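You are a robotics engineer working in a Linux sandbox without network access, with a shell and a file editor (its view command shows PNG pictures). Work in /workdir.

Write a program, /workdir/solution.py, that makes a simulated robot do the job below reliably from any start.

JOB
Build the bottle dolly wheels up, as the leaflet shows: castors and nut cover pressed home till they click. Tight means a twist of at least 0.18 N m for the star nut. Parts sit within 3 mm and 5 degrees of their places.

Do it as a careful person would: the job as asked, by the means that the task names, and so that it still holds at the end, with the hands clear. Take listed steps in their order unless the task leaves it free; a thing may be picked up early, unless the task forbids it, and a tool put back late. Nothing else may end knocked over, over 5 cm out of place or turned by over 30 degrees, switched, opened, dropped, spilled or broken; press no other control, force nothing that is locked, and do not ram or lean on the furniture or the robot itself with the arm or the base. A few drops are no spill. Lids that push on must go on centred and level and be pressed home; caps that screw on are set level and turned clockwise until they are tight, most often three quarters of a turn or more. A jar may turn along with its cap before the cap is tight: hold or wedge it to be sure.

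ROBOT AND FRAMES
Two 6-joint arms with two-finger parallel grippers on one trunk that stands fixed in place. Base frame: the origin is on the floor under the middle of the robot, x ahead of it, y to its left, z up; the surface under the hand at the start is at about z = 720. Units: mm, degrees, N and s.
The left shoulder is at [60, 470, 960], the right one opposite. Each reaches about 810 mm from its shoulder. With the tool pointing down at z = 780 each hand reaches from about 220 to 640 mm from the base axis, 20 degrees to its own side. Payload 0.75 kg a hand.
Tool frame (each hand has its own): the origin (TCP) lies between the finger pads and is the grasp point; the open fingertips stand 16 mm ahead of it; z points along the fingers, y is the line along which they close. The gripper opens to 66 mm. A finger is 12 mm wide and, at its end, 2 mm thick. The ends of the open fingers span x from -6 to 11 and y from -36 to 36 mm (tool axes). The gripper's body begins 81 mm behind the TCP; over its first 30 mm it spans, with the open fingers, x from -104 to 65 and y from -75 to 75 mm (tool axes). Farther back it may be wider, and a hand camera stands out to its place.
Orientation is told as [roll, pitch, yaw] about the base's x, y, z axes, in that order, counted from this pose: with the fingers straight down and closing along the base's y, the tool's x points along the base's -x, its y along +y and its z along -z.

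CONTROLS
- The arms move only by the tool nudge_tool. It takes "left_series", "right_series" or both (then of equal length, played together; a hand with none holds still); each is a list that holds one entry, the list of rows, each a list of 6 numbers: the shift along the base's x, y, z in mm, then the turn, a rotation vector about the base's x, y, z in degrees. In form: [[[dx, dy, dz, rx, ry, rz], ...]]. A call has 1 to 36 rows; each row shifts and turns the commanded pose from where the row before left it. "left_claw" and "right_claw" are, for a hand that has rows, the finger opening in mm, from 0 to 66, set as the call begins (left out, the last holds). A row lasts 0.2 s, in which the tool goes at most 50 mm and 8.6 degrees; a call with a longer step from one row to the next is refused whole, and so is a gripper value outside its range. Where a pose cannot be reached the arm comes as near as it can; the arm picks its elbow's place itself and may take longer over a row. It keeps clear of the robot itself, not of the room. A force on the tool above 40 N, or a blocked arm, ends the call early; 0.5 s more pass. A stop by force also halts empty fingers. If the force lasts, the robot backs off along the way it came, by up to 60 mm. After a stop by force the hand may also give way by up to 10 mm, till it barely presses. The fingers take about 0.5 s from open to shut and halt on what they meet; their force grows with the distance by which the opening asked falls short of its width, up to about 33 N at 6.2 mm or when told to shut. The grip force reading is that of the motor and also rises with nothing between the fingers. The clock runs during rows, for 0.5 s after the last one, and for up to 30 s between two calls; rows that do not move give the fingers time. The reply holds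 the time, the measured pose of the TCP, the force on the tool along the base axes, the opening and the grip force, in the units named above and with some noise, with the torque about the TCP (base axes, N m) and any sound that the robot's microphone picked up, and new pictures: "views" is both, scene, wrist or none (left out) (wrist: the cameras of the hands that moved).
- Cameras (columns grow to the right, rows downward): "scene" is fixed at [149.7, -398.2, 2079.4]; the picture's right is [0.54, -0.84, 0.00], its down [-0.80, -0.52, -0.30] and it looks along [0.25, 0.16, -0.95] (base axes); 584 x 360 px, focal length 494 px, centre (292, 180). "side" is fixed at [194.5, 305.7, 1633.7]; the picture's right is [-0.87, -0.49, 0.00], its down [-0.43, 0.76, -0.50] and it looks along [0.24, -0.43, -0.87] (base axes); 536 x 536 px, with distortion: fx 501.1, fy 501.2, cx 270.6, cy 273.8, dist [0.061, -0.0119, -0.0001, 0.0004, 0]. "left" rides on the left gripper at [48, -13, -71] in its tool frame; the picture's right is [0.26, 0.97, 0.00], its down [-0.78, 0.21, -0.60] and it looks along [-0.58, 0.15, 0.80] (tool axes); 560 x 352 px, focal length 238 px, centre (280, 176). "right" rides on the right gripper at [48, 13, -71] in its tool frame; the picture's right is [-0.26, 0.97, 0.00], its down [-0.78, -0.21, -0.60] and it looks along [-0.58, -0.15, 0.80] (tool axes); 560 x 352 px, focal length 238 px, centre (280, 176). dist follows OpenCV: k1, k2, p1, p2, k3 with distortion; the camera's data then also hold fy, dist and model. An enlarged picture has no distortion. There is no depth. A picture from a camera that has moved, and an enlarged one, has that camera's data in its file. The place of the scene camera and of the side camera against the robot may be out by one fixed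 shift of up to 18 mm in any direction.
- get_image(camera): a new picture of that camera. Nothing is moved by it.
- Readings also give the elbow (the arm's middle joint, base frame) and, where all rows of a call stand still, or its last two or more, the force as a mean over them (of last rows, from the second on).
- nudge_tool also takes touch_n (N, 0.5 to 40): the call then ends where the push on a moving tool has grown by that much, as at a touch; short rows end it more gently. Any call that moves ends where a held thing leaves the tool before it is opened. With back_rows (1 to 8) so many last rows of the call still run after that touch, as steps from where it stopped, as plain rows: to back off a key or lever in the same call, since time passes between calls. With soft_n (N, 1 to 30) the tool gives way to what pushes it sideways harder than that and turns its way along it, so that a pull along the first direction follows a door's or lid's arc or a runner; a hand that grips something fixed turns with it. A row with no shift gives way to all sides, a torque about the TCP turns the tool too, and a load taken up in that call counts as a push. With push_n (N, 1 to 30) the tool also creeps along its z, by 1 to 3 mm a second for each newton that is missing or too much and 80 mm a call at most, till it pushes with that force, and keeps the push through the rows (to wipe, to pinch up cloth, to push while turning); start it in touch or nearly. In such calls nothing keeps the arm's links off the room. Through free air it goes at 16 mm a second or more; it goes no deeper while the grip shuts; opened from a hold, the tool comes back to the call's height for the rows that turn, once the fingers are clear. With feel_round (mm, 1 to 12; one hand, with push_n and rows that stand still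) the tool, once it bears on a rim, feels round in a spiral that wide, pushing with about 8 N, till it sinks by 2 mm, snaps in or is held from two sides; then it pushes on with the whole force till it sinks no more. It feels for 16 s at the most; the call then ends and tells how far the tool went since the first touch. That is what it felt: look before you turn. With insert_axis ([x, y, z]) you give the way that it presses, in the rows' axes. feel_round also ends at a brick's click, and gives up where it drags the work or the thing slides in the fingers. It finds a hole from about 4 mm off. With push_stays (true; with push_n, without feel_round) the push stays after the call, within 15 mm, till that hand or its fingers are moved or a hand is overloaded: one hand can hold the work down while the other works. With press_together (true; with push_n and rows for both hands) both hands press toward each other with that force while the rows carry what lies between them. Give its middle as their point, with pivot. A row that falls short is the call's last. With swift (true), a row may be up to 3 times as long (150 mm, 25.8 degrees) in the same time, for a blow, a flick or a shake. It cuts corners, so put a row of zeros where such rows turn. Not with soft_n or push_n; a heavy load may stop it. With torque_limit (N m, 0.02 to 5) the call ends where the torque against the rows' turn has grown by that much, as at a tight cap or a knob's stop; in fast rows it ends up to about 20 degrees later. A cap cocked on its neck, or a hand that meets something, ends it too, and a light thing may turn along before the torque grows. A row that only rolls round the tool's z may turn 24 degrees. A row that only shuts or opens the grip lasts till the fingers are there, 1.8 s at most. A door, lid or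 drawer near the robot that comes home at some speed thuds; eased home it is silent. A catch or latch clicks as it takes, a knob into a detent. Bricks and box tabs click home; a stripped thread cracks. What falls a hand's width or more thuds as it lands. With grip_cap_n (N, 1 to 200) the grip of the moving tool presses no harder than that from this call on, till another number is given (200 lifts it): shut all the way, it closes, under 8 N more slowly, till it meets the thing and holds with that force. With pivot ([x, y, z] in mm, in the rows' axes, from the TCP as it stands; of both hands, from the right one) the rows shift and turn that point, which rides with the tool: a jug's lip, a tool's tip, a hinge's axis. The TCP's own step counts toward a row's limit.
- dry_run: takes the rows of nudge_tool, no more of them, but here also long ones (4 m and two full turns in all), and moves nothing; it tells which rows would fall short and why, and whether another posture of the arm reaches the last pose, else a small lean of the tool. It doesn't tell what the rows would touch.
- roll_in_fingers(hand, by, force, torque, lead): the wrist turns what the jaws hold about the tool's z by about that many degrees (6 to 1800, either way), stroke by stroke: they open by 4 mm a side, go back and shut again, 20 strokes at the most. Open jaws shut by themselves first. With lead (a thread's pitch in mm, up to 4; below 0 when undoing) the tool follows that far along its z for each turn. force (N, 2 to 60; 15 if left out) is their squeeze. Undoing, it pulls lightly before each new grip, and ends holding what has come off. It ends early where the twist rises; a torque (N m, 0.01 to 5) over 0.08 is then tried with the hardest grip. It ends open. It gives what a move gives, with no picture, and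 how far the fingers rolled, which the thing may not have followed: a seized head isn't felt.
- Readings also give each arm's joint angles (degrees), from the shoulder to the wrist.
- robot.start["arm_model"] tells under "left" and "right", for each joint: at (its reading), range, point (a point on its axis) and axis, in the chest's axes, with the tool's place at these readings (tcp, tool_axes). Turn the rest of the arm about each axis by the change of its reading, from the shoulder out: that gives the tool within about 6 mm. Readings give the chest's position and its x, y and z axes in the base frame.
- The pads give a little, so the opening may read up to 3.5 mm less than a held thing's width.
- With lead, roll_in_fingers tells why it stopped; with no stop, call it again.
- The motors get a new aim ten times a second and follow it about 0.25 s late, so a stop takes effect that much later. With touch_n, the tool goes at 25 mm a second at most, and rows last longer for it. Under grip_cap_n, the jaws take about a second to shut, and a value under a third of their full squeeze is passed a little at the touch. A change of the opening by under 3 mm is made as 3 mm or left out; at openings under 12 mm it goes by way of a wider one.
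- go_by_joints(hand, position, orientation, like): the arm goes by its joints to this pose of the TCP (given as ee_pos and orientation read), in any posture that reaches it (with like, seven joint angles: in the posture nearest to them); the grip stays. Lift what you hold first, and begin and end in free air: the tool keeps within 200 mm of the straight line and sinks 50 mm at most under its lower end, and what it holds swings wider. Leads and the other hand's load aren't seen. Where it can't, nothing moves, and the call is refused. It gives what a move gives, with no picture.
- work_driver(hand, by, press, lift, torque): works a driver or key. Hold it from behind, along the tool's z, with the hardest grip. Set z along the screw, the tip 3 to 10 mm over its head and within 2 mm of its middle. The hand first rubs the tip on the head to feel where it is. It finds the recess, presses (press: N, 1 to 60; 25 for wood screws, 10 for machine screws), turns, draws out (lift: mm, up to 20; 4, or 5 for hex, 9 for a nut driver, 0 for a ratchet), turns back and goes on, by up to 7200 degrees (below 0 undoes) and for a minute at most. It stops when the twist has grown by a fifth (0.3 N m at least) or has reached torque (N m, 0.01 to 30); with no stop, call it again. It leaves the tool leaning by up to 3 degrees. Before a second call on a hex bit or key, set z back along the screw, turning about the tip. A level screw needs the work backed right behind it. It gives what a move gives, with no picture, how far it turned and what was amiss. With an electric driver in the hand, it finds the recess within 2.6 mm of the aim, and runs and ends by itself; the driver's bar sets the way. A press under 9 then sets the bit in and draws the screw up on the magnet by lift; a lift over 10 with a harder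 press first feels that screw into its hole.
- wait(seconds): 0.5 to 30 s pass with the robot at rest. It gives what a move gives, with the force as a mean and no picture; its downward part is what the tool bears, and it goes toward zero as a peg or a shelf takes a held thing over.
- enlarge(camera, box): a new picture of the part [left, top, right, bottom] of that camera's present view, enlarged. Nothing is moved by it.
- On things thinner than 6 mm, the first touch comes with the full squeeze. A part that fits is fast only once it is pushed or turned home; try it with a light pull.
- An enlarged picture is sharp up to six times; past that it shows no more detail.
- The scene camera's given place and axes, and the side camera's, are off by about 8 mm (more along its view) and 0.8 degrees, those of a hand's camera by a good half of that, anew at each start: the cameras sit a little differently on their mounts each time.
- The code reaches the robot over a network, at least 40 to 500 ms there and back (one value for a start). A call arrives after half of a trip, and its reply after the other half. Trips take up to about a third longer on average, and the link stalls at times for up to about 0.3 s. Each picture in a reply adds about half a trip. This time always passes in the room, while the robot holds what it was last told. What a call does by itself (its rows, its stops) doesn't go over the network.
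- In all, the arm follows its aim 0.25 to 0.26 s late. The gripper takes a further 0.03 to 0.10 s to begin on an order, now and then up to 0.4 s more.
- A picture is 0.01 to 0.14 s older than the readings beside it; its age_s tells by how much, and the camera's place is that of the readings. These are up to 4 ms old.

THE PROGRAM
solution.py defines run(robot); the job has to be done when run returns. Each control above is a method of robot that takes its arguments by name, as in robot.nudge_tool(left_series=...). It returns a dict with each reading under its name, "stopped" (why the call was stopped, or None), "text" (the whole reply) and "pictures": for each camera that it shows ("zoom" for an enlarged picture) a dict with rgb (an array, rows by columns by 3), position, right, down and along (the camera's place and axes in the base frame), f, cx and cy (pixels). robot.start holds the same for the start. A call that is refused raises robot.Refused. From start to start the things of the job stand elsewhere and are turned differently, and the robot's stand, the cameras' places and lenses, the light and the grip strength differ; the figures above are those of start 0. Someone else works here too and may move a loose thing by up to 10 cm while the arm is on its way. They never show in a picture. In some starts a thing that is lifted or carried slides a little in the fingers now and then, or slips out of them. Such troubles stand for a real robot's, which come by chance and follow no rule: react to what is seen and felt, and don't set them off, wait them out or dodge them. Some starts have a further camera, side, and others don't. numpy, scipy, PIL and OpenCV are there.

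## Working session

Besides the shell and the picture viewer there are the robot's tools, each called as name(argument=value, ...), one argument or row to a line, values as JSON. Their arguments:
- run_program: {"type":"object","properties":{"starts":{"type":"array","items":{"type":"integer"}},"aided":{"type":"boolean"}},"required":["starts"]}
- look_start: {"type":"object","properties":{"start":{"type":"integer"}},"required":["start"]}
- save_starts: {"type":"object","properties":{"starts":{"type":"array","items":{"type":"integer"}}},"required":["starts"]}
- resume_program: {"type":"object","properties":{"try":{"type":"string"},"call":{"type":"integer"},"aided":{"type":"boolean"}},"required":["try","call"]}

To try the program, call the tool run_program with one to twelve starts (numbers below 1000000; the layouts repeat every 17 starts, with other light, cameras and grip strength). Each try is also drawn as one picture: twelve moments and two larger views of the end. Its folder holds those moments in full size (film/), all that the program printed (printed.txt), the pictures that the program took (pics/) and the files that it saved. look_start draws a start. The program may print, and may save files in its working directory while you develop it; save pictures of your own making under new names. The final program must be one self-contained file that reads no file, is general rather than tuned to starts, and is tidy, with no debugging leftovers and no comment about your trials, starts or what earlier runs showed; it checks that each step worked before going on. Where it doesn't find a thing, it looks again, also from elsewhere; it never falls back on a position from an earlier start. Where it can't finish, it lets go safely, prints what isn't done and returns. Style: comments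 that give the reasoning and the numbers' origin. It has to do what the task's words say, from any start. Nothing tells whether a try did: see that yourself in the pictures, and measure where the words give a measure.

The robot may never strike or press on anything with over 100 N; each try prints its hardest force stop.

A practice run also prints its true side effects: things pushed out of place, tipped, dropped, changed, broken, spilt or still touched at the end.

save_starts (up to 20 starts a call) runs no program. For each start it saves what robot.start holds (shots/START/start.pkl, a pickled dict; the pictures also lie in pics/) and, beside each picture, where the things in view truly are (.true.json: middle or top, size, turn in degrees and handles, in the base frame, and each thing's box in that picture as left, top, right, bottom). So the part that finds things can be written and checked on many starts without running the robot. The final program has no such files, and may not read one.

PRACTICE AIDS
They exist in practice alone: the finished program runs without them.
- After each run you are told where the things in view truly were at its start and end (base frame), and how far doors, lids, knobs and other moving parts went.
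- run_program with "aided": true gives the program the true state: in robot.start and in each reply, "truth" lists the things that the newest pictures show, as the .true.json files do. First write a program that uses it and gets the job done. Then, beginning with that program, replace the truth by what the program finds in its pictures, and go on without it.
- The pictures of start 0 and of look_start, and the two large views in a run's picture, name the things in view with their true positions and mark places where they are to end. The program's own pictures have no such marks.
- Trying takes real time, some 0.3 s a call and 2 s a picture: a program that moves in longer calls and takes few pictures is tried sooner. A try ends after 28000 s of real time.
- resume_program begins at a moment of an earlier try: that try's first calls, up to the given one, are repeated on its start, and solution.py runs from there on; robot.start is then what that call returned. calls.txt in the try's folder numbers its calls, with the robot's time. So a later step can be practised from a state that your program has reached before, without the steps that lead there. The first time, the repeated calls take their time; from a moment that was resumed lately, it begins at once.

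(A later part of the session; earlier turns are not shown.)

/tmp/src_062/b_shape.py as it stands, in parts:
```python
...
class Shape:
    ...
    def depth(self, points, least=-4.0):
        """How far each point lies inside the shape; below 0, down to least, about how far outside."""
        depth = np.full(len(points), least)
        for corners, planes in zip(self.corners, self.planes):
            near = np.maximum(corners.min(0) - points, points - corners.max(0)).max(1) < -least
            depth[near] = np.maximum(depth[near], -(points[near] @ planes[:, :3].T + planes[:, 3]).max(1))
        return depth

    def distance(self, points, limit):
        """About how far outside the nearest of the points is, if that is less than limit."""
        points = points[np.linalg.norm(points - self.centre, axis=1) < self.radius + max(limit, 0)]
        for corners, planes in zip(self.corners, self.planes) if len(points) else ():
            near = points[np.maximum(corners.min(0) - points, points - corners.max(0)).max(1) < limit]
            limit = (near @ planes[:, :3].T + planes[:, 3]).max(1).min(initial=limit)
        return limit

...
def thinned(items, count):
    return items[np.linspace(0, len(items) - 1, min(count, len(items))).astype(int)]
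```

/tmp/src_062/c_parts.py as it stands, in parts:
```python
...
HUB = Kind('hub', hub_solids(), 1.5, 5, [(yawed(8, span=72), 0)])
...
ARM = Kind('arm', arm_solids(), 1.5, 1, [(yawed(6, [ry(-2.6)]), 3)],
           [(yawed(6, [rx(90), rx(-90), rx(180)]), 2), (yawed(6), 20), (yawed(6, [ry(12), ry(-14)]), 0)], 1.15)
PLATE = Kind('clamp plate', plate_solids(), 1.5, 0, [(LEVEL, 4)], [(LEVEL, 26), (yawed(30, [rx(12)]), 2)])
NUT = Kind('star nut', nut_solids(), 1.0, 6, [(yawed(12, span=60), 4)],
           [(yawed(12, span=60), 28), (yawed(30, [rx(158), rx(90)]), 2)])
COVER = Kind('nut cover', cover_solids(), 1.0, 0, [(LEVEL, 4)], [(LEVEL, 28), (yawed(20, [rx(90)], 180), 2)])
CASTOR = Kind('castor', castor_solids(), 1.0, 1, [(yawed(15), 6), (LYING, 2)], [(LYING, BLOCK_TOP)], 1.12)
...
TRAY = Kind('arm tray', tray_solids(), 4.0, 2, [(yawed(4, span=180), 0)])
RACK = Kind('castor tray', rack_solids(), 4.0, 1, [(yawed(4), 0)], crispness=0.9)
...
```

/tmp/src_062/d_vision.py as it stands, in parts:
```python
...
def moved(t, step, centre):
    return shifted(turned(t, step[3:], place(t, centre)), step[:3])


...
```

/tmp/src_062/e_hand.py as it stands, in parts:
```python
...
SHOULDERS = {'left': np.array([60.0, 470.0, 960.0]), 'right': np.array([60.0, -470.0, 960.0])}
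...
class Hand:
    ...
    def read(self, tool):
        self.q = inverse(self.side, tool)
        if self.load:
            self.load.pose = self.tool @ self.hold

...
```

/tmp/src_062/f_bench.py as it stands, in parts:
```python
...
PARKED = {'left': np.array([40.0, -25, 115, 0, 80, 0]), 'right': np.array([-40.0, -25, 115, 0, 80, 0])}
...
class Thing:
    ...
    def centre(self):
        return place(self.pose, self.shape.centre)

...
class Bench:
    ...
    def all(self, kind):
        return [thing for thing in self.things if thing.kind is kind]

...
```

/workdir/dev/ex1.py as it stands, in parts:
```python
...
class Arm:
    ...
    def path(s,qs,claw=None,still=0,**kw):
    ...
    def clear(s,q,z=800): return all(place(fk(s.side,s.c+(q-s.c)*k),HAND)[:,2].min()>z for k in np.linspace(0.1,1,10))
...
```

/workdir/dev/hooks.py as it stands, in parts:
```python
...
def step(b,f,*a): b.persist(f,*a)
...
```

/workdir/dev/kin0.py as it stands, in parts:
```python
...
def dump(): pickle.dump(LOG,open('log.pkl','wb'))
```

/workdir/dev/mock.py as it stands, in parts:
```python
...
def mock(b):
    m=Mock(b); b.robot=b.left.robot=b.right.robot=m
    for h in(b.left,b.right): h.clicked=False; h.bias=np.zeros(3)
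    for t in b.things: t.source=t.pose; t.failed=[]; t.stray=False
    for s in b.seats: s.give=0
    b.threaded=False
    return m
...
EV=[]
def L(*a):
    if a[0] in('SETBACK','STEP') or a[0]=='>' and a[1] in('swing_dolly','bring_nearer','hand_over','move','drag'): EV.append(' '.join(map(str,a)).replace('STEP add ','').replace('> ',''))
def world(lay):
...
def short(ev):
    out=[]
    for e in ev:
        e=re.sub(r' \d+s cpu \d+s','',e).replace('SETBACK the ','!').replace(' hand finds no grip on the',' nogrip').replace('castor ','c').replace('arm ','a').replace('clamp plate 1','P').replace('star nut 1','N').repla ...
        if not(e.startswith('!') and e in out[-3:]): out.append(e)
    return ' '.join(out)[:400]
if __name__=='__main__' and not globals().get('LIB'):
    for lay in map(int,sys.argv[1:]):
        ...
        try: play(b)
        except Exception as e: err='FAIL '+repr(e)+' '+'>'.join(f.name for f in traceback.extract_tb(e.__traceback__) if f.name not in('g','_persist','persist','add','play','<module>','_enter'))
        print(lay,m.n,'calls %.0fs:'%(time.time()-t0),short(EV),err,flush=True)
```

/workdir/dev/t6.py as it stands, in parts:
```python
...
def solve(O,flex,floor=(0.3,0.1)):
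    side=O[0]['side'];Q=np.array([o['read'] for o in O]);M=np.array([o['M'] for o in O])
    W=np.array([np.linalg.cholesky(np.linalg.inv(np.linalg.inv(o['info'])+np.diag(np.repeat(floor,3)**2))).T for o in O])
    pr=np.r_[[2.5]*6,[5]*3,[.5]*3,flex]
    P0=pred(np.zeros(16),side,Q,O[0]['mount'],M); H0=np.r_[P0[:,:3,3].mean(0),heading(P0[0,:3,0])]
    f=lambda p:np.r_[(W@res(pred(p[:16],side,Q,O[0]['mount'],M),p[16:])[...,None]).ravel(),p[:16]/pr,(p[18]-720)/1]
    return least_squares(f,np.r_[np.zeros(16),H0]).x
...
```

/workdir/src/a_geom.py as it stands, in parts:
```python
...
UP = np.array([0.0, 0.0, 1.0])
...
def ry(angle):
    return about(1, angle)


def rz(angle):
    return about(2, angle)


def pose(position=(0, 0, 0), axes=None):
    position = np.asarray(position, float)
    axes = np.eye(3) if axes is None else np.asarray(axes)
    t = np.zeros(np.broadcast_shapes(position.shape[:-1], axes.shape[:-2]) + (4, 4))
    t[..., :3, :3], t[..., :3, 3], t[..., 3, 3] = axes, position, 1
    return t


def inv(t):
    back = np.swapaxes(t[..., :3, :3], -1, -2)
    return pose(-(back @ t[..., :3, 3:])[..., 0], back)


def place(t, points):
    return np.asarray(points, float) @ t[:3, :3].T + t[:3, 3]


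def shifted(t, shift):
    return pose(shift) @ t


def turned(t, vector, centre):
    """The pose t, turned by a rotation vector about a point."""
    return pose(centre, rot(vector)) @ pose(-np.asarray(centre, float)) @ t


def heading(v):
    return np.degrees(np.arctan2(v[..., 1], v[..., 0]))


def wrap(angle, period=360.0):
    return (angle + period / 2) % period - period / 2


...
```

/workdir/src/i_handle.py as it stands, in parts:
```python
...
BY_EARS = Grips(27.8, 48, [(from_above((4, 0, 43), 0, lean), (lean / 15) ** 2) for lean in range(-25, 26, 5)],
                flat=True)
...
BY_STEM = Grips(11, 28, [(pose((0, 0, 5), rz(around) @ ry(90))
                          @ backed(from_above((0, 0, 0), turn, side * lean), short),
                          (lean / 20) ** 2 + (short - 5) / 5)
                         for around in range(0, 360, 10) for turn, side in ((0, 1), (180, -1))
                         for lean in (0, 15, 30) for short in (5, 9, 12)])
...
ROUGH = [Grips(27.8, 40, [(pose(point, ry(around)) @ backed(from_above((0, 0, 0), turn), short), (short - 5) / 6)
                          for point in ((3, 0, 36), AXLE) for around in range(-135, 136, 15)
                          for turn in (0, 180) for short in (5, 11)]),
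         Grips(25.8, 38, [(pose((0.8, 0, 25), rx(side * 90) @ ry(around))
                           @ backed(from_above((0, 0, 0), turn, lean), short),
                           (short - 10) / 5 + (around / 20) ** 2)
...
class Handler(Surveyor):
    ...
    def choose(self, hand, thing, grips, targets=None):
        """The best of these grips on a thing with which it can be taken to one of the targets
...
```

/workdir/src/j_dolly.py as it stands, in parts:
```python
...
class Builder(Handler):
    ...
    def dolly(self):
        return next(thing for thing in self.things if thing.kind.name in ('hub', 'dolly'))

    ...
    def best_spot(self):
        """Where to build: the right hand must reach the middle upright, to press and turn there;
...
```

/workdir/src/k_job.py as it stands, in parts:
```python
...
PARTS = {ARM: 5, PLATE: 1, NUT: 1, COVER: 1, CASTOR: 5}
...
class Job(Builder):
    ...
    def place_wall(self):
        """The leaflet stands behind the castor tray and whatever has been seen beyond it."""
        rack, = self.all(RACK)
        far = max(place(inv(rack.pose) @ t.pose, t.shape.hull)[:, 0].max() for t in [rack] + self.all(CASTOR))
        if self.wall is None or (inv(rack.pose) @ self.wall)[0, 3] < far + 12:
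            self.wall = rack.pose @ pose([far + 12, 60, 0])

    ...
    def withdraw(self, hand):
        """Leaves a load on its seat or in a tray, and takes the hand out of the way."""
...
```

```bash
cd /workdir && for i in $(seq 1 56); do pgrep -f dev/mock.py >/dev/null || break; sleep 10; done; cut -c1-180 /tmp/mock_seeds.txt | sed -e 's/!left nogrip arm BN move left/BN/g' -e 's/ calls//' 
```

```text
400 326 35s: a1 sw a2 sw a3 sw a4 sw BN a5 P N C c1 c2 c3 sw HO c4 sw HO c5 
401 287 34s: a1 a2 a3 a4 a5 P N C c1 sw c2 sw c3 HO c4 move right sw HO c5 
402 292 38s: a1 a2 a3 a4 BN a5 P N C c1 c2 sw c3 HO c4 move right HO sw c5 
403 308 44s: a1 a2 a3 a4 a5 P N C c1 HO c2 sw HO c3 sw HO c4 sw sw HO c5 
404 311 39s: a1 a2 a3 a4 a5 P N C c1 sw c2 HO c3 move right sw HO c4 move right sw HO c5 
405 244 33s: a1 a2 a3 a4 a5 P N C c1 c2 c3 sw c4 HO c5 
406 290 33s: a1 a2 a3 a4 BN a5 P N C c1 sw c2 c3 HO c4 move right sw HO c5 
407 244 32s: a1 a2 a3 a4 a5 P N C c1 c2 sw c3 c4 HO c5 
408 254 31s: a1 a2 a3 a4 a5 P N C c1 sw c2 sw c3 c4 sw c5 
409 278 36s: a1 a2 BN a3 BN a4 a5 P N C c1 c2 sw c3 sw c4 HO c5 
410 347 40s: a1 sw a2 sw a3 sw a4 sw BN a5 P N C c1 c2 sw HO c3 sw HO c4 sw HO c5 
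411 276 36s: a1 a2 sw a3 a4 a5 P N C c1 c2 sw c3 sw c4 move right HO c5 
412 299 35s: a1 a2 a3 a4 BN a5 P N C c1 c2 sw c3 sw HO c4 sw sw HO c5 
413 304 42s: a1 a2 a3 a4 a5 P N !right nogrip nut cover drag right nut cover C c1 sw c2 HO c3 sw HO c4 sw sw HO c5 
414 254 30s: a1 a2 a3 a4 a5 P N C c1 c2 sw c3 sw c4 sw c5 
415 305 32s: a1 sw a2 sw a3 sw a4 sw BN a5 P N C c1 c2 c3 c4 sw HO c5 
416 292 35s: a1 a2 a3 a4 BN a5 P N C c1 c2 sw c3 HO c4 move right sw HO c5 
500 327 38s: a1 sw a2 sw a3 sw a4 sw BN a5 P N C c1 c2 c3 sw HO c4 sw HO c5 
501 287 35s: a1 a2 a3 a4 a5 P N C c1 sw c2 sw c3 HO c4 move right sw HO c5 
502 290 36s: a1 a2 a3 a4 BN a5 P N C c1 c2 sw c3 HO c4 move right sw HO c5 
503 308 39s: a1 a2 a3 a4 a5 P N C c1 HO c2 sw HO c3 sw HO c4 sw sw HO c5 
504 298 36s: a1 a2 a3 a4 a5 P N C c1 sw c2 HO c3 sw HO c4 move right sw HO c5 
505 264 30s: a1 a2 sw a3 a4 a5 P N C c1 c2 sw c3 sw c4 HO c5 
506 290 29s: a1 a2 a3 a4 BN a5 P N C c1 sw c2 c3 HO c4 move right sw HO c5 
507 244 31s: a1 a2 a3 a4 a5 P N C c1 c2 sw c3 c4 HO c5 
508 254 28s: a1 a2 a3 a4 a5 P N C c1 sw c2 c3 sw c4 sw c5 
509 288 34s: a1 a2 sw BN a3 BN a4 a5 P N C c1 c2 c3 sw c4 sw HO c5 
510 349 35s: a1 sw a2 sw a3 sw BN a4 sw BN a5 P N C c1 c2 HO c3 sw HO c4 sw HO c5 
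511 269 30s: a1 a2 a3 a4 BN a5 P N C c1 c2 c3 sw c4 move right HO c5 
512 119 10s: a1 a2 sw a3 a4 BN a5 P !right nogrip star nut FAIL NoGrip('the right hand finds no grip on the star nut') _persist1>screw_nut>fetch>gr
513 304 39s: a1 a2 a3 a4 a5 P N !right nogrip nut cover drag right nut cover C c1 sw c2 HO c3 sw HO c4 sw sw HO c5 
514 254 30s: a1 a2 a3 a4 a5 P N C c1 c2 sw c3 sw c4 sw c5 
515 319 33s: move right a1 sw a2 sw a3 sw a4 sw BN a5 P N C c1 c2 c3 c4 sw HO c5 
516 300 32s: a1 a2 sw a3 a4 BN a5 P N C c1 c2 sw c3 HO c4 move right sw HO c5 
600 326 36s: a1 sw a2 sw a3 sw a4 sw BN a5 P N C c1 c2 c3 sw HO c4 sw HO c5 
601 287 35s: a1 a2 a3 a4 a5 P N C c1 sw c2 sw c3 HO c4 move right sw HO c5 
602 291 43s: a1 a2 a3 a4 BN a5 P N C c1 c2 sw c3 HO c4 move right HO sw c5 
603 320 45s: a1 a2 a3 a4 a5 P N C c1 HO c2 sw HO c3 sw HO c4 move right sw sw HO c5 
604 287 36s: a1 a2 a3 a4 a5 P N C c1 sw c2 HO c3 sw HO c4 sw HO c5 
605 265 32s: a1 a2 sw a3 a4 a5 P N C c1 c2 sw c3 sw c4 HO c5 
606 290 33s: a1 a2 a3 a4 BN a5 P N C c1 sw c2 c3 HO c4 move right sw HO c5 
607 264 32s: a1 a2 a3 a4 a5 P N C c1 c2 sw c3 sw c4 sw HO c5 
608 254 30s: a1 a2 a3 a4 a5 P N C c1 sw c2 sw c3 c4 sw c5 
609 292 34s: a1 BN a2 BN a3 a4 BN a5 P N C c1 c2 c3 sw c4 sw HO c5 
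610 360 40s: a1 sw a2 sw a3 sw BN a4 sw BN a5 P N C c1 c2 sw HO c3 sw HO c4 sw HO c5 
611 279 33s: a1 a2 a3 a4 BN a5 P N C c1 c2 sw c3 sw c4 move right HO c5 
612 312 33s: a1 a2 a3 a4 BN a5 P N C c1 c2 sw c3 sw HO c4 sw sw !right nogrip castor move right HO c5 
613 305 38s: a1 a2 a3 a4 a5 P N !right nogrip nut cover drag right nut cover C c1 sw c2 HO c3 sw HO c4 sw sw HO c5 
614 254 27s: a1 a2 a3 a4 a5 P N C c1 c2 sw c3 sw c4 sw c5 
615 305 32s: a1 sw a2 sw a3 sw a4 sw BN a5 P N C c1 c2 c3 c4 sw HO c5 
616 339 38s: a1 sw a2 sw a3 sw a4 sw BN a5 P N C c1 c2 c3 sw HO c4 move right sw HO c5 
```

```bash
cd /workdir && cat > dev/t46.py <<'E'
LIB=True
exec(open('/workdir/dev/mock.py').read())
for w in (12,112,212,312,412,512,612):
    b,m=world(w); n=b.all(NUT)[0]; print(w,n.pose[:3,3].round(1),'rack',b.all(RACK)[0].pose[:3,3].round(),'off',b.right.offsets.round(1))
for f in sorted(glob.glob('/workdir/shots/*/'),key=lambda f:int(f.split('/')[-2])):
    s=int(f.split('/')[-2])
    if s%17==12:
        j=json.load(open(glob.glob(f+'**/*scene*.true.json',recursive=True)[0]))
        j=j if isinstance(j,list) else j.get('things',j)
        print(s,[ (t.get('middle') or t.get('top')) for t in j if 'star' in t['name']])
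for r in sorted(glob.glob('/workdir/runs/0[4-6]*')):
    s=int(r.split('start')[1])
    if s%17==12 and os.path.exists(r+'/dev.log'):
        l=[x for x in open(r+'/dev.log') if 'fit#' in x and ' nut ' in x]
        print(os.path.basename(r),l[0][:110].strip() if l else '')
E
python3 dev/t46.py 2>&1 | cut -c1-160
```

```text
12 [ 195.8 -451.9  724. ] rack [ 309. -389.  720.] off [-0.4  0.2 -0.5  3.  -0.7 -1.9]
112 [ 195.1 -448.3  724. ] rack [ 307. -384.  720.] off [-0.4  0.2 -0.5  3.  -0.7 -1.9]
212 [ 196.8 -455.8  724. ] rack [ 310. -393.  720.] off [-0.4  0.2 -0.5  3.  -0.7 -1.9]
312 [ 198.2 -455.4  724. ] rack [ 311. -392.  720.] off [-0.4  0.2 -0.5  3.  -0.7 -1.9]
412 [ 191.8 -448.3  724. ] rack [ 306. -387.  720.] off [-0.4  0.2 -0.5  3.  -0.7 -1.9]
512 [ 178.6 -437.6  724. ] rack [ 293. -378.  720.] off [-0.4  0.2 -0.5  3.  -0.7 -1.9]
612 [ 192.3 -457.3  724. ] rack [ 305. -394.  720.] off [-0.4  0.2 -0.5  3.  -0.7 -1.9]
12 [None]
29 [None]
040_start46 [38 62] fit#16 nut e0.39 w0.36 c0.68 s0.67 [ 448.7 -313.3  734.5] yaw 12.9 tilt 0.0 px/mm 2.1
042_start63 [35 64] fit#15 nut e0.61 w0.59 c0.93 s0.89 [ 199.1 -442.7  734.4] yaw 60.3 tilt 0.0 px/mm 2.4
043_start63 
044_start63 
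047_start97 [35 66] fit#15 nut e0.71 w0.67 c0.97 s0.80 [ 198.2 -452.8  734.5] yaw -0.6 tilt 0.0 px/mm 1.9
048_start97 [35 67] fit#15 nut e0.71 w0.66 c0.97 s0.80 [ 198.2 -452.7  734.5] yaw -0.7 tilt 0.0 px/mm 1.9
051_start114 [38 59] fit#17 nut e0.70 w0.67 c0.98 s0.66 [ 197.2 -453.2  734.5] yaw 1.5 tilt 0.0 px/mm 1.7
055_start148 [35 67] fit#15 nut e0.00 w0.00 c0.00 s0.00 [ 0.   0.  10.5] yaw 0.0 tilt 0.0 px/mm 1.4
056_start165 [35 61] fit#15 nut e0.00 w0.00 c0.00 s0.00 [ 0.   0.  10.5] yaw 0.0 tilt 0.0 px/mm 1.4
057_start165 
058_start165 
059_start165 
060_start165 
061_start182 [35 57] fit#15 nut e0.00 w0.00 c0.00 s0.00 [ 0.   0.  10.5] yaw 0.0 tilt 0.0 px/mm 1.5
062_start199 [38 58] fit#17 nut e0.66 w0.61 c0.88 s0.89 [ 202.8 -447.9  734.5] yaw -0.2 tilt 0.0 px/mm 1.8
```

save_starts(
  starts=[1712,1729,1746,1763,1780,1797,1814,1831,1848,1865,1882,1899,1916,1933,1950,1967],
)

```text
shots/1712: start.pkl, pics/000_scene.true.json, pics/000_right.true.json, pics/000_left.true.json, pics/000_side.true.json
shots/1729: start.pkl, pics/000_scene.true.json, pics/000_right.true.json, pics/000_left.true.json, pics/000_side.true.json
shots/1746: start.pkl, pics/000_scene.true.json, pics/000_right.true.json, pics/000_left.true.json, pics/000_side.true.json
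shots/1763: start.pkl, pics/000_scene.true.json, pics/000_right.true.json, pics/000_left.true.json, pics/000_side.true.json
shots/1780: start.pkl, pics/000_scene.true.json, pics/000_right.true.json, pics/000_left.true.json, pics/000_side.true.json
shots/1797: start.pkl, pics/000_scene.true.json, pics/000_right.true.json, pics/000_left.true.json, pics/000_side.true.json
shots/1814: start.pkl, pics/000_scene.true.json, pics/000_right.true.json, pics/000_left.true.json, pics/000_side.true.json
shots/1831: start.pkl, pics/000_scene.true.json, pics/000_right.true.json, pics/000_left.true.json, pics/000_side.true.json
shots/1848: start.pkl, pics/000_scene.true.json, pics/000_right.true.json, pics/000_left.true.json, pics/000_side.true.json
shots/1865: start.pkl, pics/000_scene.true.json, pics/000_right.true.json, pics/000_left.true.json, pics/000_side.true.json
shots/1882: start.pkl, pics/000_scene.true.json, pics/000_right.true.json, pics/000_left.true.json, pics/000_side.true.json
shots/1899: start.pkl, pics/000_scene.true.json, pics/000_right.true.json, pics/000_left.true.json, pics/000_side.true.json
shots/1916: start.pkl, pics/000_scene.true.json, pics/000_right.true.json, pics/000_left.true.json, pics/000_side.true.json
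shots/1933: start.pkl, pics/000_scene.true.json, pics/000_right.true.json, pics/000_left.true.json, pics/000_side.true.json
shots/1950: start.pkl, pics/000_scene.true.json, pics/000_right.true.json, pics/000_left.true.json, pics/000_side.true.json
shots/1967: start.pkl, pics/000_scene.true.json, pics/000_right.true.json, pics/000_left.true.json, pics/000_side.true.json
```

```bash
cd /workdir && head -c 700 shots/1712/pics/000_scene.true.json; echo; python3 - <<'E'
import json,glob
for s in range(1712,1968,17):
    seen={}
    for f in glob.glob(f'/workdir/shots/{s}/pics/*.true.json'):
        j=json.load(open(f)); j=j if isinstance(j,list) else j.get('things')
        for t in j: seen[t['name']]=t
    print(s,[(n,[round(x) for x in next(v for k,v in t.items() if k in('middle','top','middle_mm','centre','at'))]) for n,t in seen.items() if 'nut' in n or 'hub' in n])
E
```

```text
{"time_s": 0.0, "things": [{"name": "dolly hub", "centre": [290.0, -71.0, 745.0], "size": [124.0, 124.0, 51.0], "yaw": -131.0, "tilt": 0, "foot_top_z": [720.0, 771.0], "box": [223, 190, 267, 232]}, {"name": "dolly arm", "centre": [229.0, 232.0, 736.0], "size": [128.0, 30.0, 27.0], "yaw": -106.0, "tilt": 3, "foot_top_z": [719.0, 752.0], "box": [145, 285, 195, 315]}, {"name": "dolly arm", "centre": [282.0, 217.0, 736.0], "size": [128.0, 30.0, 27.0], "yaw": -106.0, "tilt": 3, "foot_top_z": [719.0, 752.0], "box": [139, 265, 188, 295]}, {"name": "dolly arm", "centre": [336.0, 201.0, 736.0], "size": [128.0, 30.0, 27.0], "yaw": -106.0, "tilt": 3, "foot_top_z": [719.0, 752.0], "box": [133, 247, 182,
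1712 [('dolly hub', [290, -71, 745]), ('star nut', [195, -455, 734]), ('nut cover', [271, -430, 729])]
1729 [('dolly hub', [290, -71, 745]), ('star nut', [195, -455, 734]), ('nut cover', [271, -430, 729])]
1746 [('dolly hub', [290, -71, 745]), ('star nut', [195, -455, 734]), ('nut cover', [271, -430, 729])]
1763 [('dolly hub', [290, -71, 745]), ('star nut', [195, -455, 734]), ('nut cover', [271, -430, 729])]
1780 [('dolly hub', [290, -71, 745]), ('star nut', [195, -455, 734]), ('nut cover', [271, -430, 729])]
1797 [('dolly hub', [290, -71, 745]), ('star nut', [195, -455, 734]), ('nut cover', [271, -430, 729])]
1814 [('dolly hub', [290, -71, 745]), ('star nut', [195, -455, 734]), ('nut cover', [271, -430, 729])]
1831 [('dolly hub', [290, -71, 745]), ('star nut', [195, -455, 734]), ('nut cover', [271, -430, 729])]
1848 [('dolly hub', [290, -71, 745]), ('star nut', [195, -455, 734]), ('nut cover', [271, -430, 729])]
1865 [('dolly hub', [290, -71, 745]), ('star nut', [195, -455, 734]), ('nut cover', [271, -430, 729])]
1882 [('dolly hub', [290, -71, 745]), ('star nut', [195, -455, 734]), ('nut cover', [271, -430, 729])]
1899 [('dolly hub', [290, -71, 745]), ('star nut', [195, -455, 734]), ('nut cover', [271, -430, 729])]
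1916 [('dolly hub', [290, -71, 745]), ('star nut', [195, -455, 734]), ('nut cover', [271, -430, 729])]
1933 [('dolly hub', [290, -71, 745]), ('star nut', [195, -455, 734]), ('nut cover', [271, -430, 729])]
1950 [('dolly hub', [290, -71, 745]), ('star nut', [195, -455, 734]), ('nut cover', [271, -430, 729])]
1967 [('dolly hub', [290, -71, 745]), ('star nut', [195, -455, 734]), ('nut cover', [271, -430, 729])]
```

```bash
cd /workdir && cat > dev/t47.py <<'E'
LIB=True
exec(open('/workdir/dev/mock.py').read())
for w in range(17):
    b,m=world(w); R=b.all(RACK)[0].pose; T=b.all(TRAY)[0].pose
    f=lambda P,t:tuple(int(x) for x in place(inv(P),t.centre)[:2].round())
    print(w,'rack',R[:2,3].round().astype(int),round(heading(R[:3,0])),'tray',T[:2,3].round().astype(int),round(wrap(heading(T[:3,0]),180)),'hub0',b.dolly.source[:2,3].round().astype(int),'spot',b.best_spot()[:2].astype(int),'P/N/C',*[f(R,b.all(k)[0]) for k in(PLATE,NUT,COVER)],'lying',[f(R,c) for c in b.all(CASTOR) if c.tilt>30])
E
python3 dev/t47.py 2>&1 | cut -c1-220
```

```text
0 rack [ 512 -409] -1 tray [533 209] -7 hub0 [ 474 -109] spot [ 480 -105] P/N/C (-75, 40) (-110, -61) (-39, -60) lying [(188, 74), (17, -152)]
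1 rack [ 357 -375] 4 tray [379 254] -15 hub0 [369 -42] spot [370 -30] P/N/C (-99, 36) (-111, -61) (-41, -62) lying [(183, 110), (-15, 53)]
2 rack [ 353 -348] 0 tray [378 269] 1 hub0 [371 -16] spot [370 -10] P/N/C (-75, 39) (-127, -59) (-40, -60) lying [(133, 115), (25, 129)]
3 rack [ 400 -347] 0 tray [390 245] 4 hub0 [369 -41] spot [370 -35] P/N/C (-97, 35) (-110, -61) (-40, -61) lying [(157, 129), (186, 48), (-12, 12), (-86, -152)]
4 rack [ 395 -345] 2 tray [418 280] -3 hub0 [371  -5] spot [370  -5] P/N/C (-80, 48) (-96, -79) (-39, -62) lying [(155, 122), (183, -18), (130, -171)]
5 rack [ 393 -303] -9 tray [453 201] 16 hub0 [441 -60] spot [440 -60] P/N/C (-75, 39) (-128, -55) (-39, -60) lying [(194, 44)]
6 rack [ 344 -351] 0 tray [351 210] 15 hub0 [387 -65] spot [375 -70] P/N/C (-71, 51) (-111, -60) (-41, -60) lying [(177, 86), (181, -21)]
7 rack [ 432 -322] 3 tray [458 230] 10 hub0 [395 -54] spot [395 -55] P/N/C (-77, 39) (-111, -61) (-41, -61) lying [(47, -182)]
8 rack [ 407 -358] 0 tray [435 294] -17 hub0 [376  -7] spot [375 -10] P/N/C (-78, 42) (-114, -60) (-13, -73) lying []
9 rack [ 490 -372] -6 tray [534 242] 5 hub0 [450 -70] spot [450 -70] P/N/C (-73, 39) (-109, -72) (-34, -78) lying [(154, 61)]
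10 rack [ 454 -446] -1 tray [494 144] 8 hub0 [ 463 -135] spot [ 475 -135] P/N/C (-70, 39) (-105, -61) (-37, -47) lying [(205, 84), (47, -140), (-34, 131)]
11 rack [ 472 -343] 0 tray [512 238] -1 hub0 [443 -57] spot [440 -60] P/N/C (-74, 39) (-109, -61) (-39, -61) lying [(173, -26)]
12 rack [ 309 -389] 0 tray [337 207] -16 hub0 [ 369 -100] spot [370 -90] P/N/C (-71, 48) (-113, -62) (-34, -37) lying [(146, 78), (171, -50)]
13 rack [ 394 -344] -6 tray [436 252] 9 hub0 [375 -43] spot [370 -40] P/N/C (-76, 39) (-111, -64) (-11, -82) lying [(119, 159), (188, 40), (238, -30)]
14 rack [ 457 -272] 0 tray [447 329] -4 hub0 [396   1] spot [400  -5] P/N/C (-75, 39) (-110, -60) (-22, -75) lying []
15 rack [ 443 -421] -8 tray [450 137] 13 hub0 [ 416 -144] spot [ 430 -145] P/N/C (-71, 40) (-105, -60) (-35, -73) lying [(176, -88)]
16 rack [ 500 -375] -1 tray [501 219] -2 hub0 [465 -86] spot [465 -85] P/N/C (-53, 48) (-111, -64) (-10, -56) lying [(180, 54), (-135, -8)]
```

```bash
cd /workdir && cat > dev/mix.py <<'E'
# synthetic layouts: furniture of one layout (shifted), rack contents of another
LIB=True
exec(open('/workdir/dev/mock.py').read())
def mixed(seed):
    g=np.random.default_rng(seed); A,B,C=g.integers(17,size=3)
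    a,_=world(int(A)); c,_=world(int(C)); b,m=world(int(B))
    for s in('left','right'):
        h,k=getattr(b,s),getattr(c,s); h.offsets,h.base,h.mount=k.offsets,k.base,k.mount
    RA,RB=a.all(RACK)[0].pose,b.all(RACK)[0].pose
    d=np.array([np.clip(g.uniform(-25,25),300-RB[0,3],520-RB[0,3]),np.clip(g.uniform(-30,30),-455-RB[1,3],-265-RB[1,3]),0])
    R=shifted(RB,d)@pose(axes=rz(g.uniform(-3,3)))
    mine=(RACK,PLATE,NUT,COVER,CASTOR)
    b.things=[t for t in b.things if t.kind not in mine]
    T=b.all(TRAY)[0]; Wt=turned(pose(d+[*g.uniform(-12,12,2),0]),[0,0,g.uniform(-8,8)],T.pose[:3,3])
    for t in b.things:
        t.pose=Wt@t.pose if t.kind is not HUB else shifted(t.pose,d)@pose(axes=rz(g.uniform(0,72)))
    b.first_x+=d[0]
    for t in a.things:
        if t.kind in mine:
            t.pose=R@inv(RA)@t.pose
            if t.kind is CASTOR and t.tilt>30: t.pose=turned(t.pose,[0,0,g.uniform(-20,20)],t.centre)
            b.things.append(t)
    for t in b.things: t.source=t.pose
    b.wall=None; b.place_wall()
    b.info='A%d B%d rack %s nut %s'%(A,B,R[:2,3].round().astype(int),b.all(NUT)[0].centre[:2].round().astype(int))
    return b,m
def persist(self,step,*a):
    fails=0
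    for k in range(8):
        try:
            if fails==2: fails=0; self.withdraw(self.left if self.left.load else self.right)
            return step(*a)
        except Setback as e:
            L('SETBACK',e); fails=fails+1 if self.left.load or self.right.load else 0
            if k==7: raise
def play(b):
    persist(b,b.site_hub)
    for kind,count in PARTS.items():
        for k in range(count): L('STEP',kind.name,k+1); persist(b,b.add,kind,k+1)
if __name__=='__main__' and not globals().get('LIB2'):
    for seed in map(int,sys.argv[1:]):
        b,m=mixed(seed); EV.clear(); t0=time.time(); err=''
        try: play(b)
        except Exception as e: err='FAIL '+repr(e)+' '+'>'.join(f.name for f in traceback.extract_tb(e.__traceback__) if f.name not in('g','persist','add','play','<module>','_enter'))+' '+str([c.centre[:2].round().astype(int).tolist() for c in b.all(CASTOR)])
        print(seed,b.info,m.n,'%.0fs:'%(time.time()-t0),short(EV).replace('STEP ','').replace('!left nogrip arm BN move left','BN')[-150:],err,flush=True)
E
export OMP_NUM_THREADS=1 OPENBLAS_NUM_THREADS=1; python3 dev/mix.py 1 | cut -c1-400; (seq 2 90 | nohup xargs -P2 -n4 python3 dev/mix.py > /tmp/mix1.txt 2>&1 &) ; sleep 500; grep -c . /tmp/mix1.txt; grep FAIL /tmp/mix1.txt | cut -c1-420
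```

```text
1 A8 B8 rack [ 389 -331] nut [ 274 -389] 278 30s: move right a1 a2 a3 a4 a5 P N C c1 c2 sw c3 sw c4 sw c5 sw 
29
4 A12 B16 rack [ 520 -400] nut [ 407 -462] 318 33s: move right a1 a2 sw a3 sw a4 sw BN a5 sw BN P N C c1 c2 c3 c4 sw HO c5 FAIL AttributeError("'Thing' object has no attribute 'blocked'") fit_castor>next_castor><lambda> [[666, -322]]
14 A2 B14 rack [ 467 -265] nut [ 340 -326] 244 28s: move right a1 a2 a3 a4 a5 P N C c1 c2 c3 sw c4 HO c5 FAIL AttributeError("'Thing' object has no attribute 'blocked'") fit_castor>next_castor><lambda> [[599, -149]]
17 A12 B14 rack [ 460 -280] nut [ 344 -338] 230 28s: a1 a2 a3 a4 a5 P N C c1 c2 c3 sw c4 HO c5 FAIL AttributeError("'Thing' object has no attribute 'blocked'") fit_castor>next_castor><lambda> [[608, -206]]
```

```bash
cd /workdir && sed -i 's/t.failed=\[\]; t.stray=False$/t.failed=[]; t.stray=False; t.blocked=0/' dev/mock.py && grep -c "t.blocked=0" dev/mock.py; sleep 570; grep -c . /tmp/mix1.txt
```

```text
1
62
```

```bash
cd /workdir && for i in $(seq 1 57); do pgrep -f dev/mix.py >/dev/null || break; sleep 10; done; grep -c . /tmp/mix1.txt; grep FAIL /tmp/mix1.txt | cut -c1-420
```

```text
89
4 A12 B16 rack [ 520 -400] nut [ 407 -462] 318 33s: move right a1 a2 sw a3 sw a4 sw BN a5 sw BN P N C c1 c2 c3 c4 sw HO c5 FAIL AttributeError("'Thing' object has no attribute 'blocked'") fit_castor>next_castor><lambda> [[666, -322]]
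14 A2 B14 rack [ 467 -265] nut [ 340 -326] 244 28s: move right a1 a2 a3 a4 a5 P N C c1 c2 c3 sw c4 HO c5 FAIL AttributeError("'Thing' object has no attribute 'blocked'") fit_castor>next_castor><lambda> [[599, -149]]
17 A12 B14 rack [ 460 -280] nut [ 344 -338] 230 28s: a1 a2 a3 a4 a5 P N C c1 c2 c3 sw c4 HO c5 FAIL AttributeError("'Thing' object has no attribute 'blocked'") fit_castor>next_castor><lambda> [[608, -206]]
53 A12 B0 rack [ 504 -383] nut [ 387 -439] 296 39s: K no ccan be gripped as it lies SETBACK no ccan be gripped as it lies SETBACK no ccan be gripped as it lies SETBACK no ccan be gripped as it lies SETB FAIL NoGrip('no castor can be gripped as it lies') fit_castor>next_castor [[654, -313]]
80 A15 B12 rack [ 300 -383] nut [ 196 -444] 102 7s: move right a1 a2 a3 a4 BN a5 BN BN move left BN BN move left BN BN move left BN BN move left !left nogrip arm FAIL NoGrip('the left hand finds no grip on the arm') lay_arm>bring_nearer>move>pick_up>grasp [[346, -322], [416, -352], [347, -383], [347, -444], [477, -469]]
82 A12 B16 rack [ 486 -346] nut [ 371 -406] 286 41s: ped as it lies SETBACK no ccan be gripped as it lies sw SETBACK no ccan be gripped as it lies SETBACK no ccan be gripped as it lies !ccannot be got at FAIL NoGrip('no castor can be gripped as it lies') fit_castor>next_castor [[633, -271]]
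83 A12 B5 rack [ 399 -314] nut [ 277 -357] 271 47s:  it lies sw SETBACK no ccan be gripped as it lies SETBACK no ccan be gripped as it lies SETBACK no ccan be gripped as it lies SETBACK no ccan be gripp FAIL NoGrip('no castor can be gripped as it lies') fit_castor>next_castor [[556, -243]]
85 A12 B0 rack [ 510 -410] nut [ 399 -476] 322 44s: it lies !ccannot be got at SETBACK no ccan be gripped as it lies SETBACK no ccan be gripped as it lies SETBACK no ccan be gripped as it lies SETBACK n FAIL NoGrip('no castor can be gripped as it lies') fit_castor>next_castor [[654, -328]]
```

```bash
cd /workdir && cat > dev/t48.py <<'E'
LIB2=True
exec(open('/workdir/dev/mix.py').read())
for seed in map(int,sys.argv[1:]):
    b,m=mixed(seed); R=b.all(RACK)[0].pose; b.left.q=PARKED['left']; b.right.q=PARKED['right']
    cs=[c for c in b.all(CASTOR) if c.tilt>30]
    b.things=[t for t in b.things if t.kind not in(CASTOR,PLATE,NUT,COVER,ARM) or t in cs]
    for c in cs:
        P=inv(R)@c.pose
        ov=np.mean(RACK.shape.depth(place(P,c.shape.skin))>1)
        r=[b.choose(b.right,c,g) for g in [BY_STEM]+ROUGH]
        w=b.wall; b.wall=None; r2=[b.choose(b.right,c,g) for g in [BY_STEM]+ROUGH]; b.wall=w
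        rk=b.all(RACK)[0]; b.things.remove(rk); r3=[b.choose(b.right,c,g) for g in [BY_STEM]+ROUGH]; b.things.append(rk)
        f=lambda r:[x and round(float(x[0]),1) for x in r]
        print(seed,'centre',place(P,c.shape.centre).round(),'z',P[:3,2].round(2),'y',P[:3,1].round(2),'overlap %.2f'%ov,'reach',round(np.linalg.norm((c.centre-SHOULDERS['right'])[:2])),f(r),'nowall',f(r2),'norack',f(r3))
E
OMP_NUM_THREADS=1 python3 dev/t48.py 4 14 17 53 82 83 85 2>&1 | cut -c1-260; grep -c "A12" /tmp/mix1.txt; grep "A12" /tmp/mix1.txt | grep -v FAIL | cut -c1-60
```

```text
4 centre [146.  78.  24.] z [-0.2  -0.87  0.44] y [0.89 0.03 0.46] overlap 0.02 reach 624 [None, None, None, None] nowall [None, None, None, None] norack [4.0, 0.5, None, None]
4 centre [171. -50.  26.] z [ 0.11  0.99 -0.06] y [0.23 0.03 0.97] overlap 0.00 reach 631 [0.7, None, None, 3.1] nowall [0.7, None, None, 3.1] norack [0.7, None, None, 3.1]
14 centre [133. 115.  17.] z [-0.99  0.16 -0.04] y [0.   0.25 0.97] overlap 0.01 reach 627 [None, None, None, None] nowall [None, None, None, None] norack [None, None, None, 1.9]
14 centre [ 25. 129.  17.] z [-0.96  0.29  0.03] y [0.03 0.01 1.  ] overlap 0.00 reach 545 [0.8, None, 2.4, 1.4] nowall [0.8, None, 2.4, 1.4] norack [0.8, None, 2.4, 1.3]
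17 centre [146.  78.  24.] z [-0.5  -0.74  0.44] y [ 0.84 -0.29  0.46] overlap 0.04 reach 608 [None, None, None, None] nowall [None, None, None, None] norack [None, 0.5, None, None]
17 centre [171. -50.  26.] z [ 0.53  0.85 -0.06] y [ 0.22 -0.07  0.97] overlap 0.00 reach 584 [1.1, None, 0.9, 2.0] nowall [1.1, None, 0.5, 1.5] norack [0.6, None, 0.9, 2.0]
53 centre [146.  78.  24.] z [-0.06 -0.89  0.44] y [0.87 0.17 0.46] overlap 0.02 reach 614 [None, None, None, None] nowall [None, None, None, None] norack [3.1, 0.5, None, None]
53 centre [171. -50.  26.] z [ 0.51  0.86 -0.06] y [ 0.22 -0.07  0.97] overlap 0.00 reach 612 [1.4, None, 2.3, 3.2] nowall [1.4, None, 2.3, 3.2] norack [0.6, None, 2.3, 3.2]
82 centre [146.  78.  24.] z [-0.43 -0.78  0.44] y [ 0.86 -0.22  0.46] overlap 0.03 reach 607 [None, None, None, None] nowall [None, None, None, None] norack [None, 0.4, None, None]
82 centre [171. -50.  26.] z [ 0.36  0.93 -0.06] y [ 0.23 -0.03  0.97] overlap 0.00 reach 600 [1.4, None, 2.3, 3.1] nowall [1.4, None, 2.3, 2.8] norack [0.6, None, 2.3, 3.1]
83 centre [146.  78.  24.] z [-0.17 -0.88  0.44] y [0.89 0.06 0.46] overlap 0.02 reach 538 [None, None, None, None] nowall [None, None, None, 2.9] norack [2.4, 0.5, None, None]
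83 centre [171. -50.  26.] z [ 0.38  0.92 -0.06] y [ 0.23 -0.04  0.97] overlap 0.00 reach 505 [1.2, None, 2.2, 2.6] nowall [0.6, None, 0.5, 1.3] norack [0.5, None, 2.2, 2.6]
85 centre [146.  78.  24.] z [-0.21 -0.87  0.44] y [0.89 0.02 0.46] overlap 0.02 reach 611 [None, None, None, None] nowall [None, None, None, None] norack [3.3, 0.5, None, None]
85 centre [171. -50.  26.] z [ 0.59  0.8  -0.06] y [ 0.22 -0.09  0.97] overlap 0.00 reach 622 [1.6, None, 2.4, 3.5] nowall [1.6, None, 2.4, 3.5] norack [0.7, None, 2.4, 3.5]
8
8 A12 B5 rack [ 384 -286] nut [ 264 -335] 287 36s: a1 a2 a3 
78 A12 B7 rack [ 433 -301] nut [ 323 -368] 302 42s:  as it l
```

```bash
cd /workdir && cat > dev/t49.py <<'E'
LIB2=True
exec(open('/workdir/dev/mix.py').read())
OBS=[]
for w in range(17):
    b,m=world(w); R=b.all(RACK)[0].pose; b.left.q=PARKED['left']; b.right.q=PARKED['right']
    holes=np.array([c for c,_,_ in RACK.model[1]])
    for c in b.all(CASTOR):
        P=inv(R)@c.pose
        if c.tilt>30 or np.linalg.norm((holes-P[:3,3])[:,:2],axis=1).min()>8:
            OBS.append(P); sk=place(P,c.shape.skin)
            r=[b.choose(b.right,c,g) for g in [BY_EARS,BY_STEM]+ROUGH]
            print(w,place(P,c.shape.centre).round().astype(int),'z',P[:3,2].round(1),'y',P[:3,1].round(1),'low %.0f'%sk[:,2].min(),'gap %.0f'%RACK.shape.distance(sk,40),'reach',round(np.linalg.norm((c.centre-SHOULDERS['right'])[:2])),[x and round(float(x[0]),1) for x in r])
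pickle.dump(OBS,open('/workdir/data/lying.pkl','wb'))
E
OMP_NUM_THREADS=1 python3 dev/t49.py 2>&1 | cut -c1-200
```

```text
0 [188  74  23] z [ 0.8 -0.7  0. ] y [ 0. -0. -1.] low 9 gap 9 reach 655 [None, 2.1, None, 2.5, 4.9]
0 [132 -65  43] z [ 0.1 -0.   1. ] y [-0.4 -0.9  0. ] low 6 gap -3 reach 583 [0.8, None, 0.3, None, 2.2]
0 [  17 -152   24] z [-1.   0.3  0. ] y [ 0. -0.  1.] low 10 gap 25 reach 476 [None, 0.8, None, 1.8, 1.3]
1 [183 110  27] z [ 0.9  0.3 -0.2] y [ 0.3 -0.9  0.1] low 6 gap 6 reach 520 [None, 1.4, 0.3, None, None]
1 [-15  53  21] z [-0.1  1.  -0. ] y [-0.  0.  1.] low 6 gap 1 reach 315 [None, None, None, 3.2, 2.0]
2 [133 115  17] z [-1.   0.2 -0. ] y [0.  0.2 1. ] low -1 gap -2 reach 488 [None, None, None, 4.0, 5.6]
2 [ 25 129  17] z [-0.9  0.4  0. ] y [0. 0. 1.] low 2 gap 11 reach 405 [None, 1.4, None, 1.3, 1.3]
3 [157 129  20] z [ 0.7  0.7 -0.1] y [0. 0. 1.] low 5 gap 1 reach 557 [None, 3.3, None, 0.9, 1.3]
3 [186  48  24] z [-0.4  0.9 -0.1] y [0.9 0.4 0. ] low 4 gap 9 reach 552 [None, 1.4, 0.4, None, None]
3 [133 -72  42] z [ 0.1 -0.   1. ] y [-0.4 -0.9  0. ] low 5 gap -3 reach 475 [0.4, None, 0.2, None, 2.1]
3 [-12  12  23] z [-0.6 -0.8 -0. ] y [-0. -0.  1.] low 8 gap 4 reach 354 [None, 3.8, None, 2.7, 1.7]
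3 [ -86 -152   17] z [-0.6 -0.8 -0. ] y [-0.  0. -1.] low 2 gap 23 reach 255 [None, 0.5, None, 0.8, 1.2]
4 [131  28  43] z [-0.2 -0.1  1. ] y [ 0.  -1.  -0.1] low 8 gap 0 reach 490 [0.5, None, 0.2, None, 2.0]
4 [155 122  19] z [ 0.9  0.4 -0.1] y [-0.1  0.4  0.9] low 1 gap -1 reach 547 [None, None, None, 0.7, 2.0]
4 [183 -18  17] z [ 0.8  0.6 -0. ] y [-0. -0. -1.] low 1 gap 1 reach 530 [None, 3.2, None, 1.5, 1.3]
4 [ 130 -171   22] z [-1.  -0.2 -0.1] y [-0.2  1.   0. ] low 1 gap 40 reach 471 [None, 0.8, 0.3, None, 5.2]
5 [194  44  17] z [1.  0.2 0. ] y [-0.  0. -1.] low 2 gap 2 reach 561 [None, 3.1, None, 0.9, 1.4]
5 [131 -29  42] z [ 0.1 -0.   1. ] y [-0.5 -0.9  0. ] low 5 gap -4 reach 474 [0.3, None, 0.2, None, 2.1]
6 [177  86  17] z [0.8 0.5 0.3] y [-0.5  0.8  0.1] low -1 gap 2 reach 505 [None, None, 0.3, None, None]
6 [181 -21  19] z [0.6 0.8 0.1] y [-0.3  0.3 -0.9] low 3 gap 2 reach 475 [None, 4.8, None, 4.7, 2.2]
7 [  47 -182   17] z [ 1.  -0.2 -0. ] y [-0. -0.  1.] low 2 gap 40 reach 431 [None, 0.5, None, 2.3, 1.3]
8 [134  82  43] z [ 0.1 -0.   1. ] y [ 0.1 -1.  -0. ] low 5 gap -2 reach 518 [1.5, None, 0.5, None, 2.3]
9 [154  61  27] z [ 0.1 -1.   0. ] y [-0.3 -0.  -1. ] low 9 gap -0 reach 606 [None, 1.5, None, 6.0, 3.0]
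10 [205  84  16] z [-0.2  1.   0. ] y [ 0.  0. -1.] low 1 gap 28 reach 609 [None, 1.4, None, 3.3, 1.9]
10 [  47 -140   15] z [ 0.8 -0.6 -0. ] y [ 0. -0.  1.] low 0 gap 17 reach 455 [None, 0.5, None, 1.5, 1.3]
10 [-34 131  16] z [-0.9  0.4 -0. ] y [0. 0. 1.] low 1 gap 12 reach 393 [None, 0.6, None, 1.4, 1.3]
11 [173 -26  16] z [0.9 0.  0.3] y [-0.   1.   0.1] low -1 gap 0 reach 595 [None, None, 0.3, None, None]
12 [146  78  24] z [-0.2 -0.9  0.4] y [0.9 0.  0.5] low 9 gap -3 reach 426 [None, 2.8, None, None, 4.8]
12 [171 -50  26] z [ 0.4  0.9 -0.1] y [ 0.2 -0.   1. ] low 9 gap 4 reach 421 [None, 1.2, None, 2.4, None]
13 [119 159  23] z [-0.5  0.8 -0. ] y [-0.  0.  1.] low 9 gap 27 reach 542 [None, 0.6, None, 0.5, 1.3]
13 [188  40  23] z [ 0.6 -0.8  0. ] y [-0.  0.  1.] low 9 gap 6 reach 545 [None, 1.4, None, 0.6, 1.3]
13 [238 -30  23] z [ 0.1  1.  -0.1] y [ 1.  -0.1  0. ] low 3 gap 40 reach 571 [None, 0.6, None, None, None]
15 [176 -88  17] z [ 0.9  0.2 -0.3] y [-0.3 -0.  -1. ] low -3 gap -1 reach 549 [None, 2.3, None, 1.3, 1.4]
16 [180  54  21] z [0.9 0.5 0.2] y [ 0.   0.2 -1. ] low 5 gap 1 reach 638 [None, None, None, 1.7, 2.1]
16 [-135   -8   21] z [-0.3 -0.9  0.1] y [0.1 0.  1. ] low 6 gap 1 reach 318 [None, 0.7, None, 1.1, 1.2]
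```

```bash
cd /workdir && cat > dev/settle.py <<'E'
# crude quasi-static settling of a castor on the castor tray (rack frame, table at z=0)
_pts=np.vstack([thinned(CASTOR.shape.skin,900),thinned(CASTOR.shape.hull,200)]); _com=np.array([6.,0,40])
_rimpts=np.vstack([np.c_[np.full(104,x),np.arange(-103,104,2.),np.full(104,11.)] for x in(-154.5,154.5)]+[np.c_[np.arange(-155,156,2.),np.full(156,y),np.full(156,11.)] for y in(-102.5,102.5)])
def contacts(P,margin=0.6):
    p=place(P,_pts); out=[]
    k=p[:,2]<margin; out.append((p[k],np.tile(UP,(k.sum(),1)),-p[k,2]))
    for c,pl in zip(RACK.shape.corners,RACK.shape.planes):
        near=np.maximum(c.min(0)-p,p-c.max(0)).max(1)<margin
        if near.any():
            pl=pl[pl[:,2]>-0.5]; h=p[near]@pl[:,:3].T+pl[:,3]; out.append((p[near],pl[h.argmax(1),:3],-h.max(1)))
    r=place(inv(P),_rimpts); r=r[np.linalg.norm(r-CASTOR.shape.centre,axis=1)<45]
    if len(r):
      for c,pl in zip(CASTOR.shape.corners,CASTOR.shape.planes):
        h=r@pl[:,:3].T+pl[:,3]; k=h.max(1)<margin
        if k.any(): out.append((place(P,r[k]),-pl[h[k].argmax(1),:3]@P[:3,:3].T,-h[k].max(1)))
    return [np.concatenate(c) for c in zip(*out)]
def settle(P,steps=260,mu=0.3,drive=(0,0,0)):
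    M=np.diag([1,1,1,300,300,300.])
    while len(contacts(P,0)[0]): P=shifted(P,[0,0,1.])
    for i in range(steps):
        p,n,pen=contacts(P); c=place(P,_com); free=np.r_[np.array([0,0,-0.45])+np.multiply(drive,i<60),0,0,0]; d=free
        if len(p):
            J=np.c_[n,np.cross(p-c,n)]
            for _ in range(5):
                a=J@d<pen+1e-3
                if not a.any(): d=free; break
                A=M+200*J[a].T@J[a]/a.sum()**.5; rhs=M@free+200*J[a].T@np.minimum(pen[a],0.4)/a.sum()**.5
                for e in np.eye(3):
                    T=np.c_[np.tile(e,(a.sum(),1)),np.cross(p[a]-c,e)]-J[a]*(n[a]@e)[:,None]; A=A+8*mu*T.T@T/a.sum()
                d=np.linalg.solve(A,rhs)
        P=moved(P,np.r_[d[:3],np.degrees(d[3:])],_com)
    return P
E
cat > dev/t50.py <<'E'
exec(open('/workdir/dev/off.py').read()); exec(open('/workdir/dev/settle.py').read())
OBS=[P for P in pickle.load(open('/workdir/data/lying.pkl','rb')) if P[2,2]<0.8]
g=np.random.default_rng(int(sys.argv[1])); out=[]; t0=time.time()
while len(out)<120:
    O=OBS[g.integers(len(OBS))]; c=place(O,CASTOR.shape.centre)+[*g.normal(0,10,2),0]
    axes=rz(g.uniform(0,360))@O[:3,:3] if g.random()<0.6 else rz(g.uniform(0,360))@ry(g.uniform(70,110))@rz(g.uniform(0,360))
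    P=settle(pose(c-axes@CASTOR.shape.centre,axes))
    out.append(P)
    if len(out)<=14: print(place(P,CASTOR.shape.centre).round(),'z',P[:3,2].round(1),'y',P[:3,1].round(1),'gap %.1f'%RACK.shape.distance(place(P,CASTOR.shape.skin),40),'%.0fs'%(time.time()-t0))
pickle.dump(out,open('/workdir/data/settled%s.pkl'%sys.argv[1],'wb'))
E
export OMP_NUM_THREADS=1 OPENBLAS_NUM_THREADS=1; (python3 dev/t50.py 2 >/dev/null &) ; time python3 dev/t50.py 1
```

```text
[181.  87.  14.] z [-0.4  0.9  0. ] y [-0.  0. -1.] gap 0.2 0s
[190. -14.  14.] z [ 0.8 -0.6  0. ] y [ 0. -0. -1.] gap 7.7 1s
[181.  37.  16.] z [-0.4  0.9  0.2] y [ 0.1 -0.2  1. ] gap 0.1 1s
[  47. -185.   14.] z [0.2 1.  0. ] y [-0. -0.  1.] gap 40.0 2s
[186.  90.  21.] z [ 1.  -0.2 -0.1] y [-0.3 -1.  -0. ] gap -0.0 2s
[149.  86.  31.] z [-0.7  0.1  0.8] y [-0.7  0.4 -0.6] gap -0.8 2s
[214.  51.  14.] z [-0.9 -0.4  0. ] y [-0. -0. -1.] gap 23.6 3s
[159. -48.  24.] z [ 0.5 -0.8 -0.4] y [0.6 0.  0.8] gap -0.4 3s
[156. 121.  19.] z [ 0.6  0.8 -0.3] y [-0.1 -0.2 -1. ] gap -0.1 3s
[186.  36.  14.] z [0.3 1.  0. ] y [ 0.  0. -1.] gap 4.7 4s
[-35. 119.  16.] z [-0.9  0.3 -0.1] y [-0.   0.2  1. ] gap -0.1 4s
[200.  36.  14.] z [-0.3  1.   0. ] y [-0.  0. -1.] gap 21.3 5s
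[176.  43.  16.] z [ 0.1 -1.   0. ] y [0.5 0.1 0.9] gap -0.2 5s
[110. 167.  14.] z [1.  0.1 0. ] y [-0. -0.  1.] gap 40.0 5s
real	0m46.302s
user	0m45.378s
sys	0m0.118s
```

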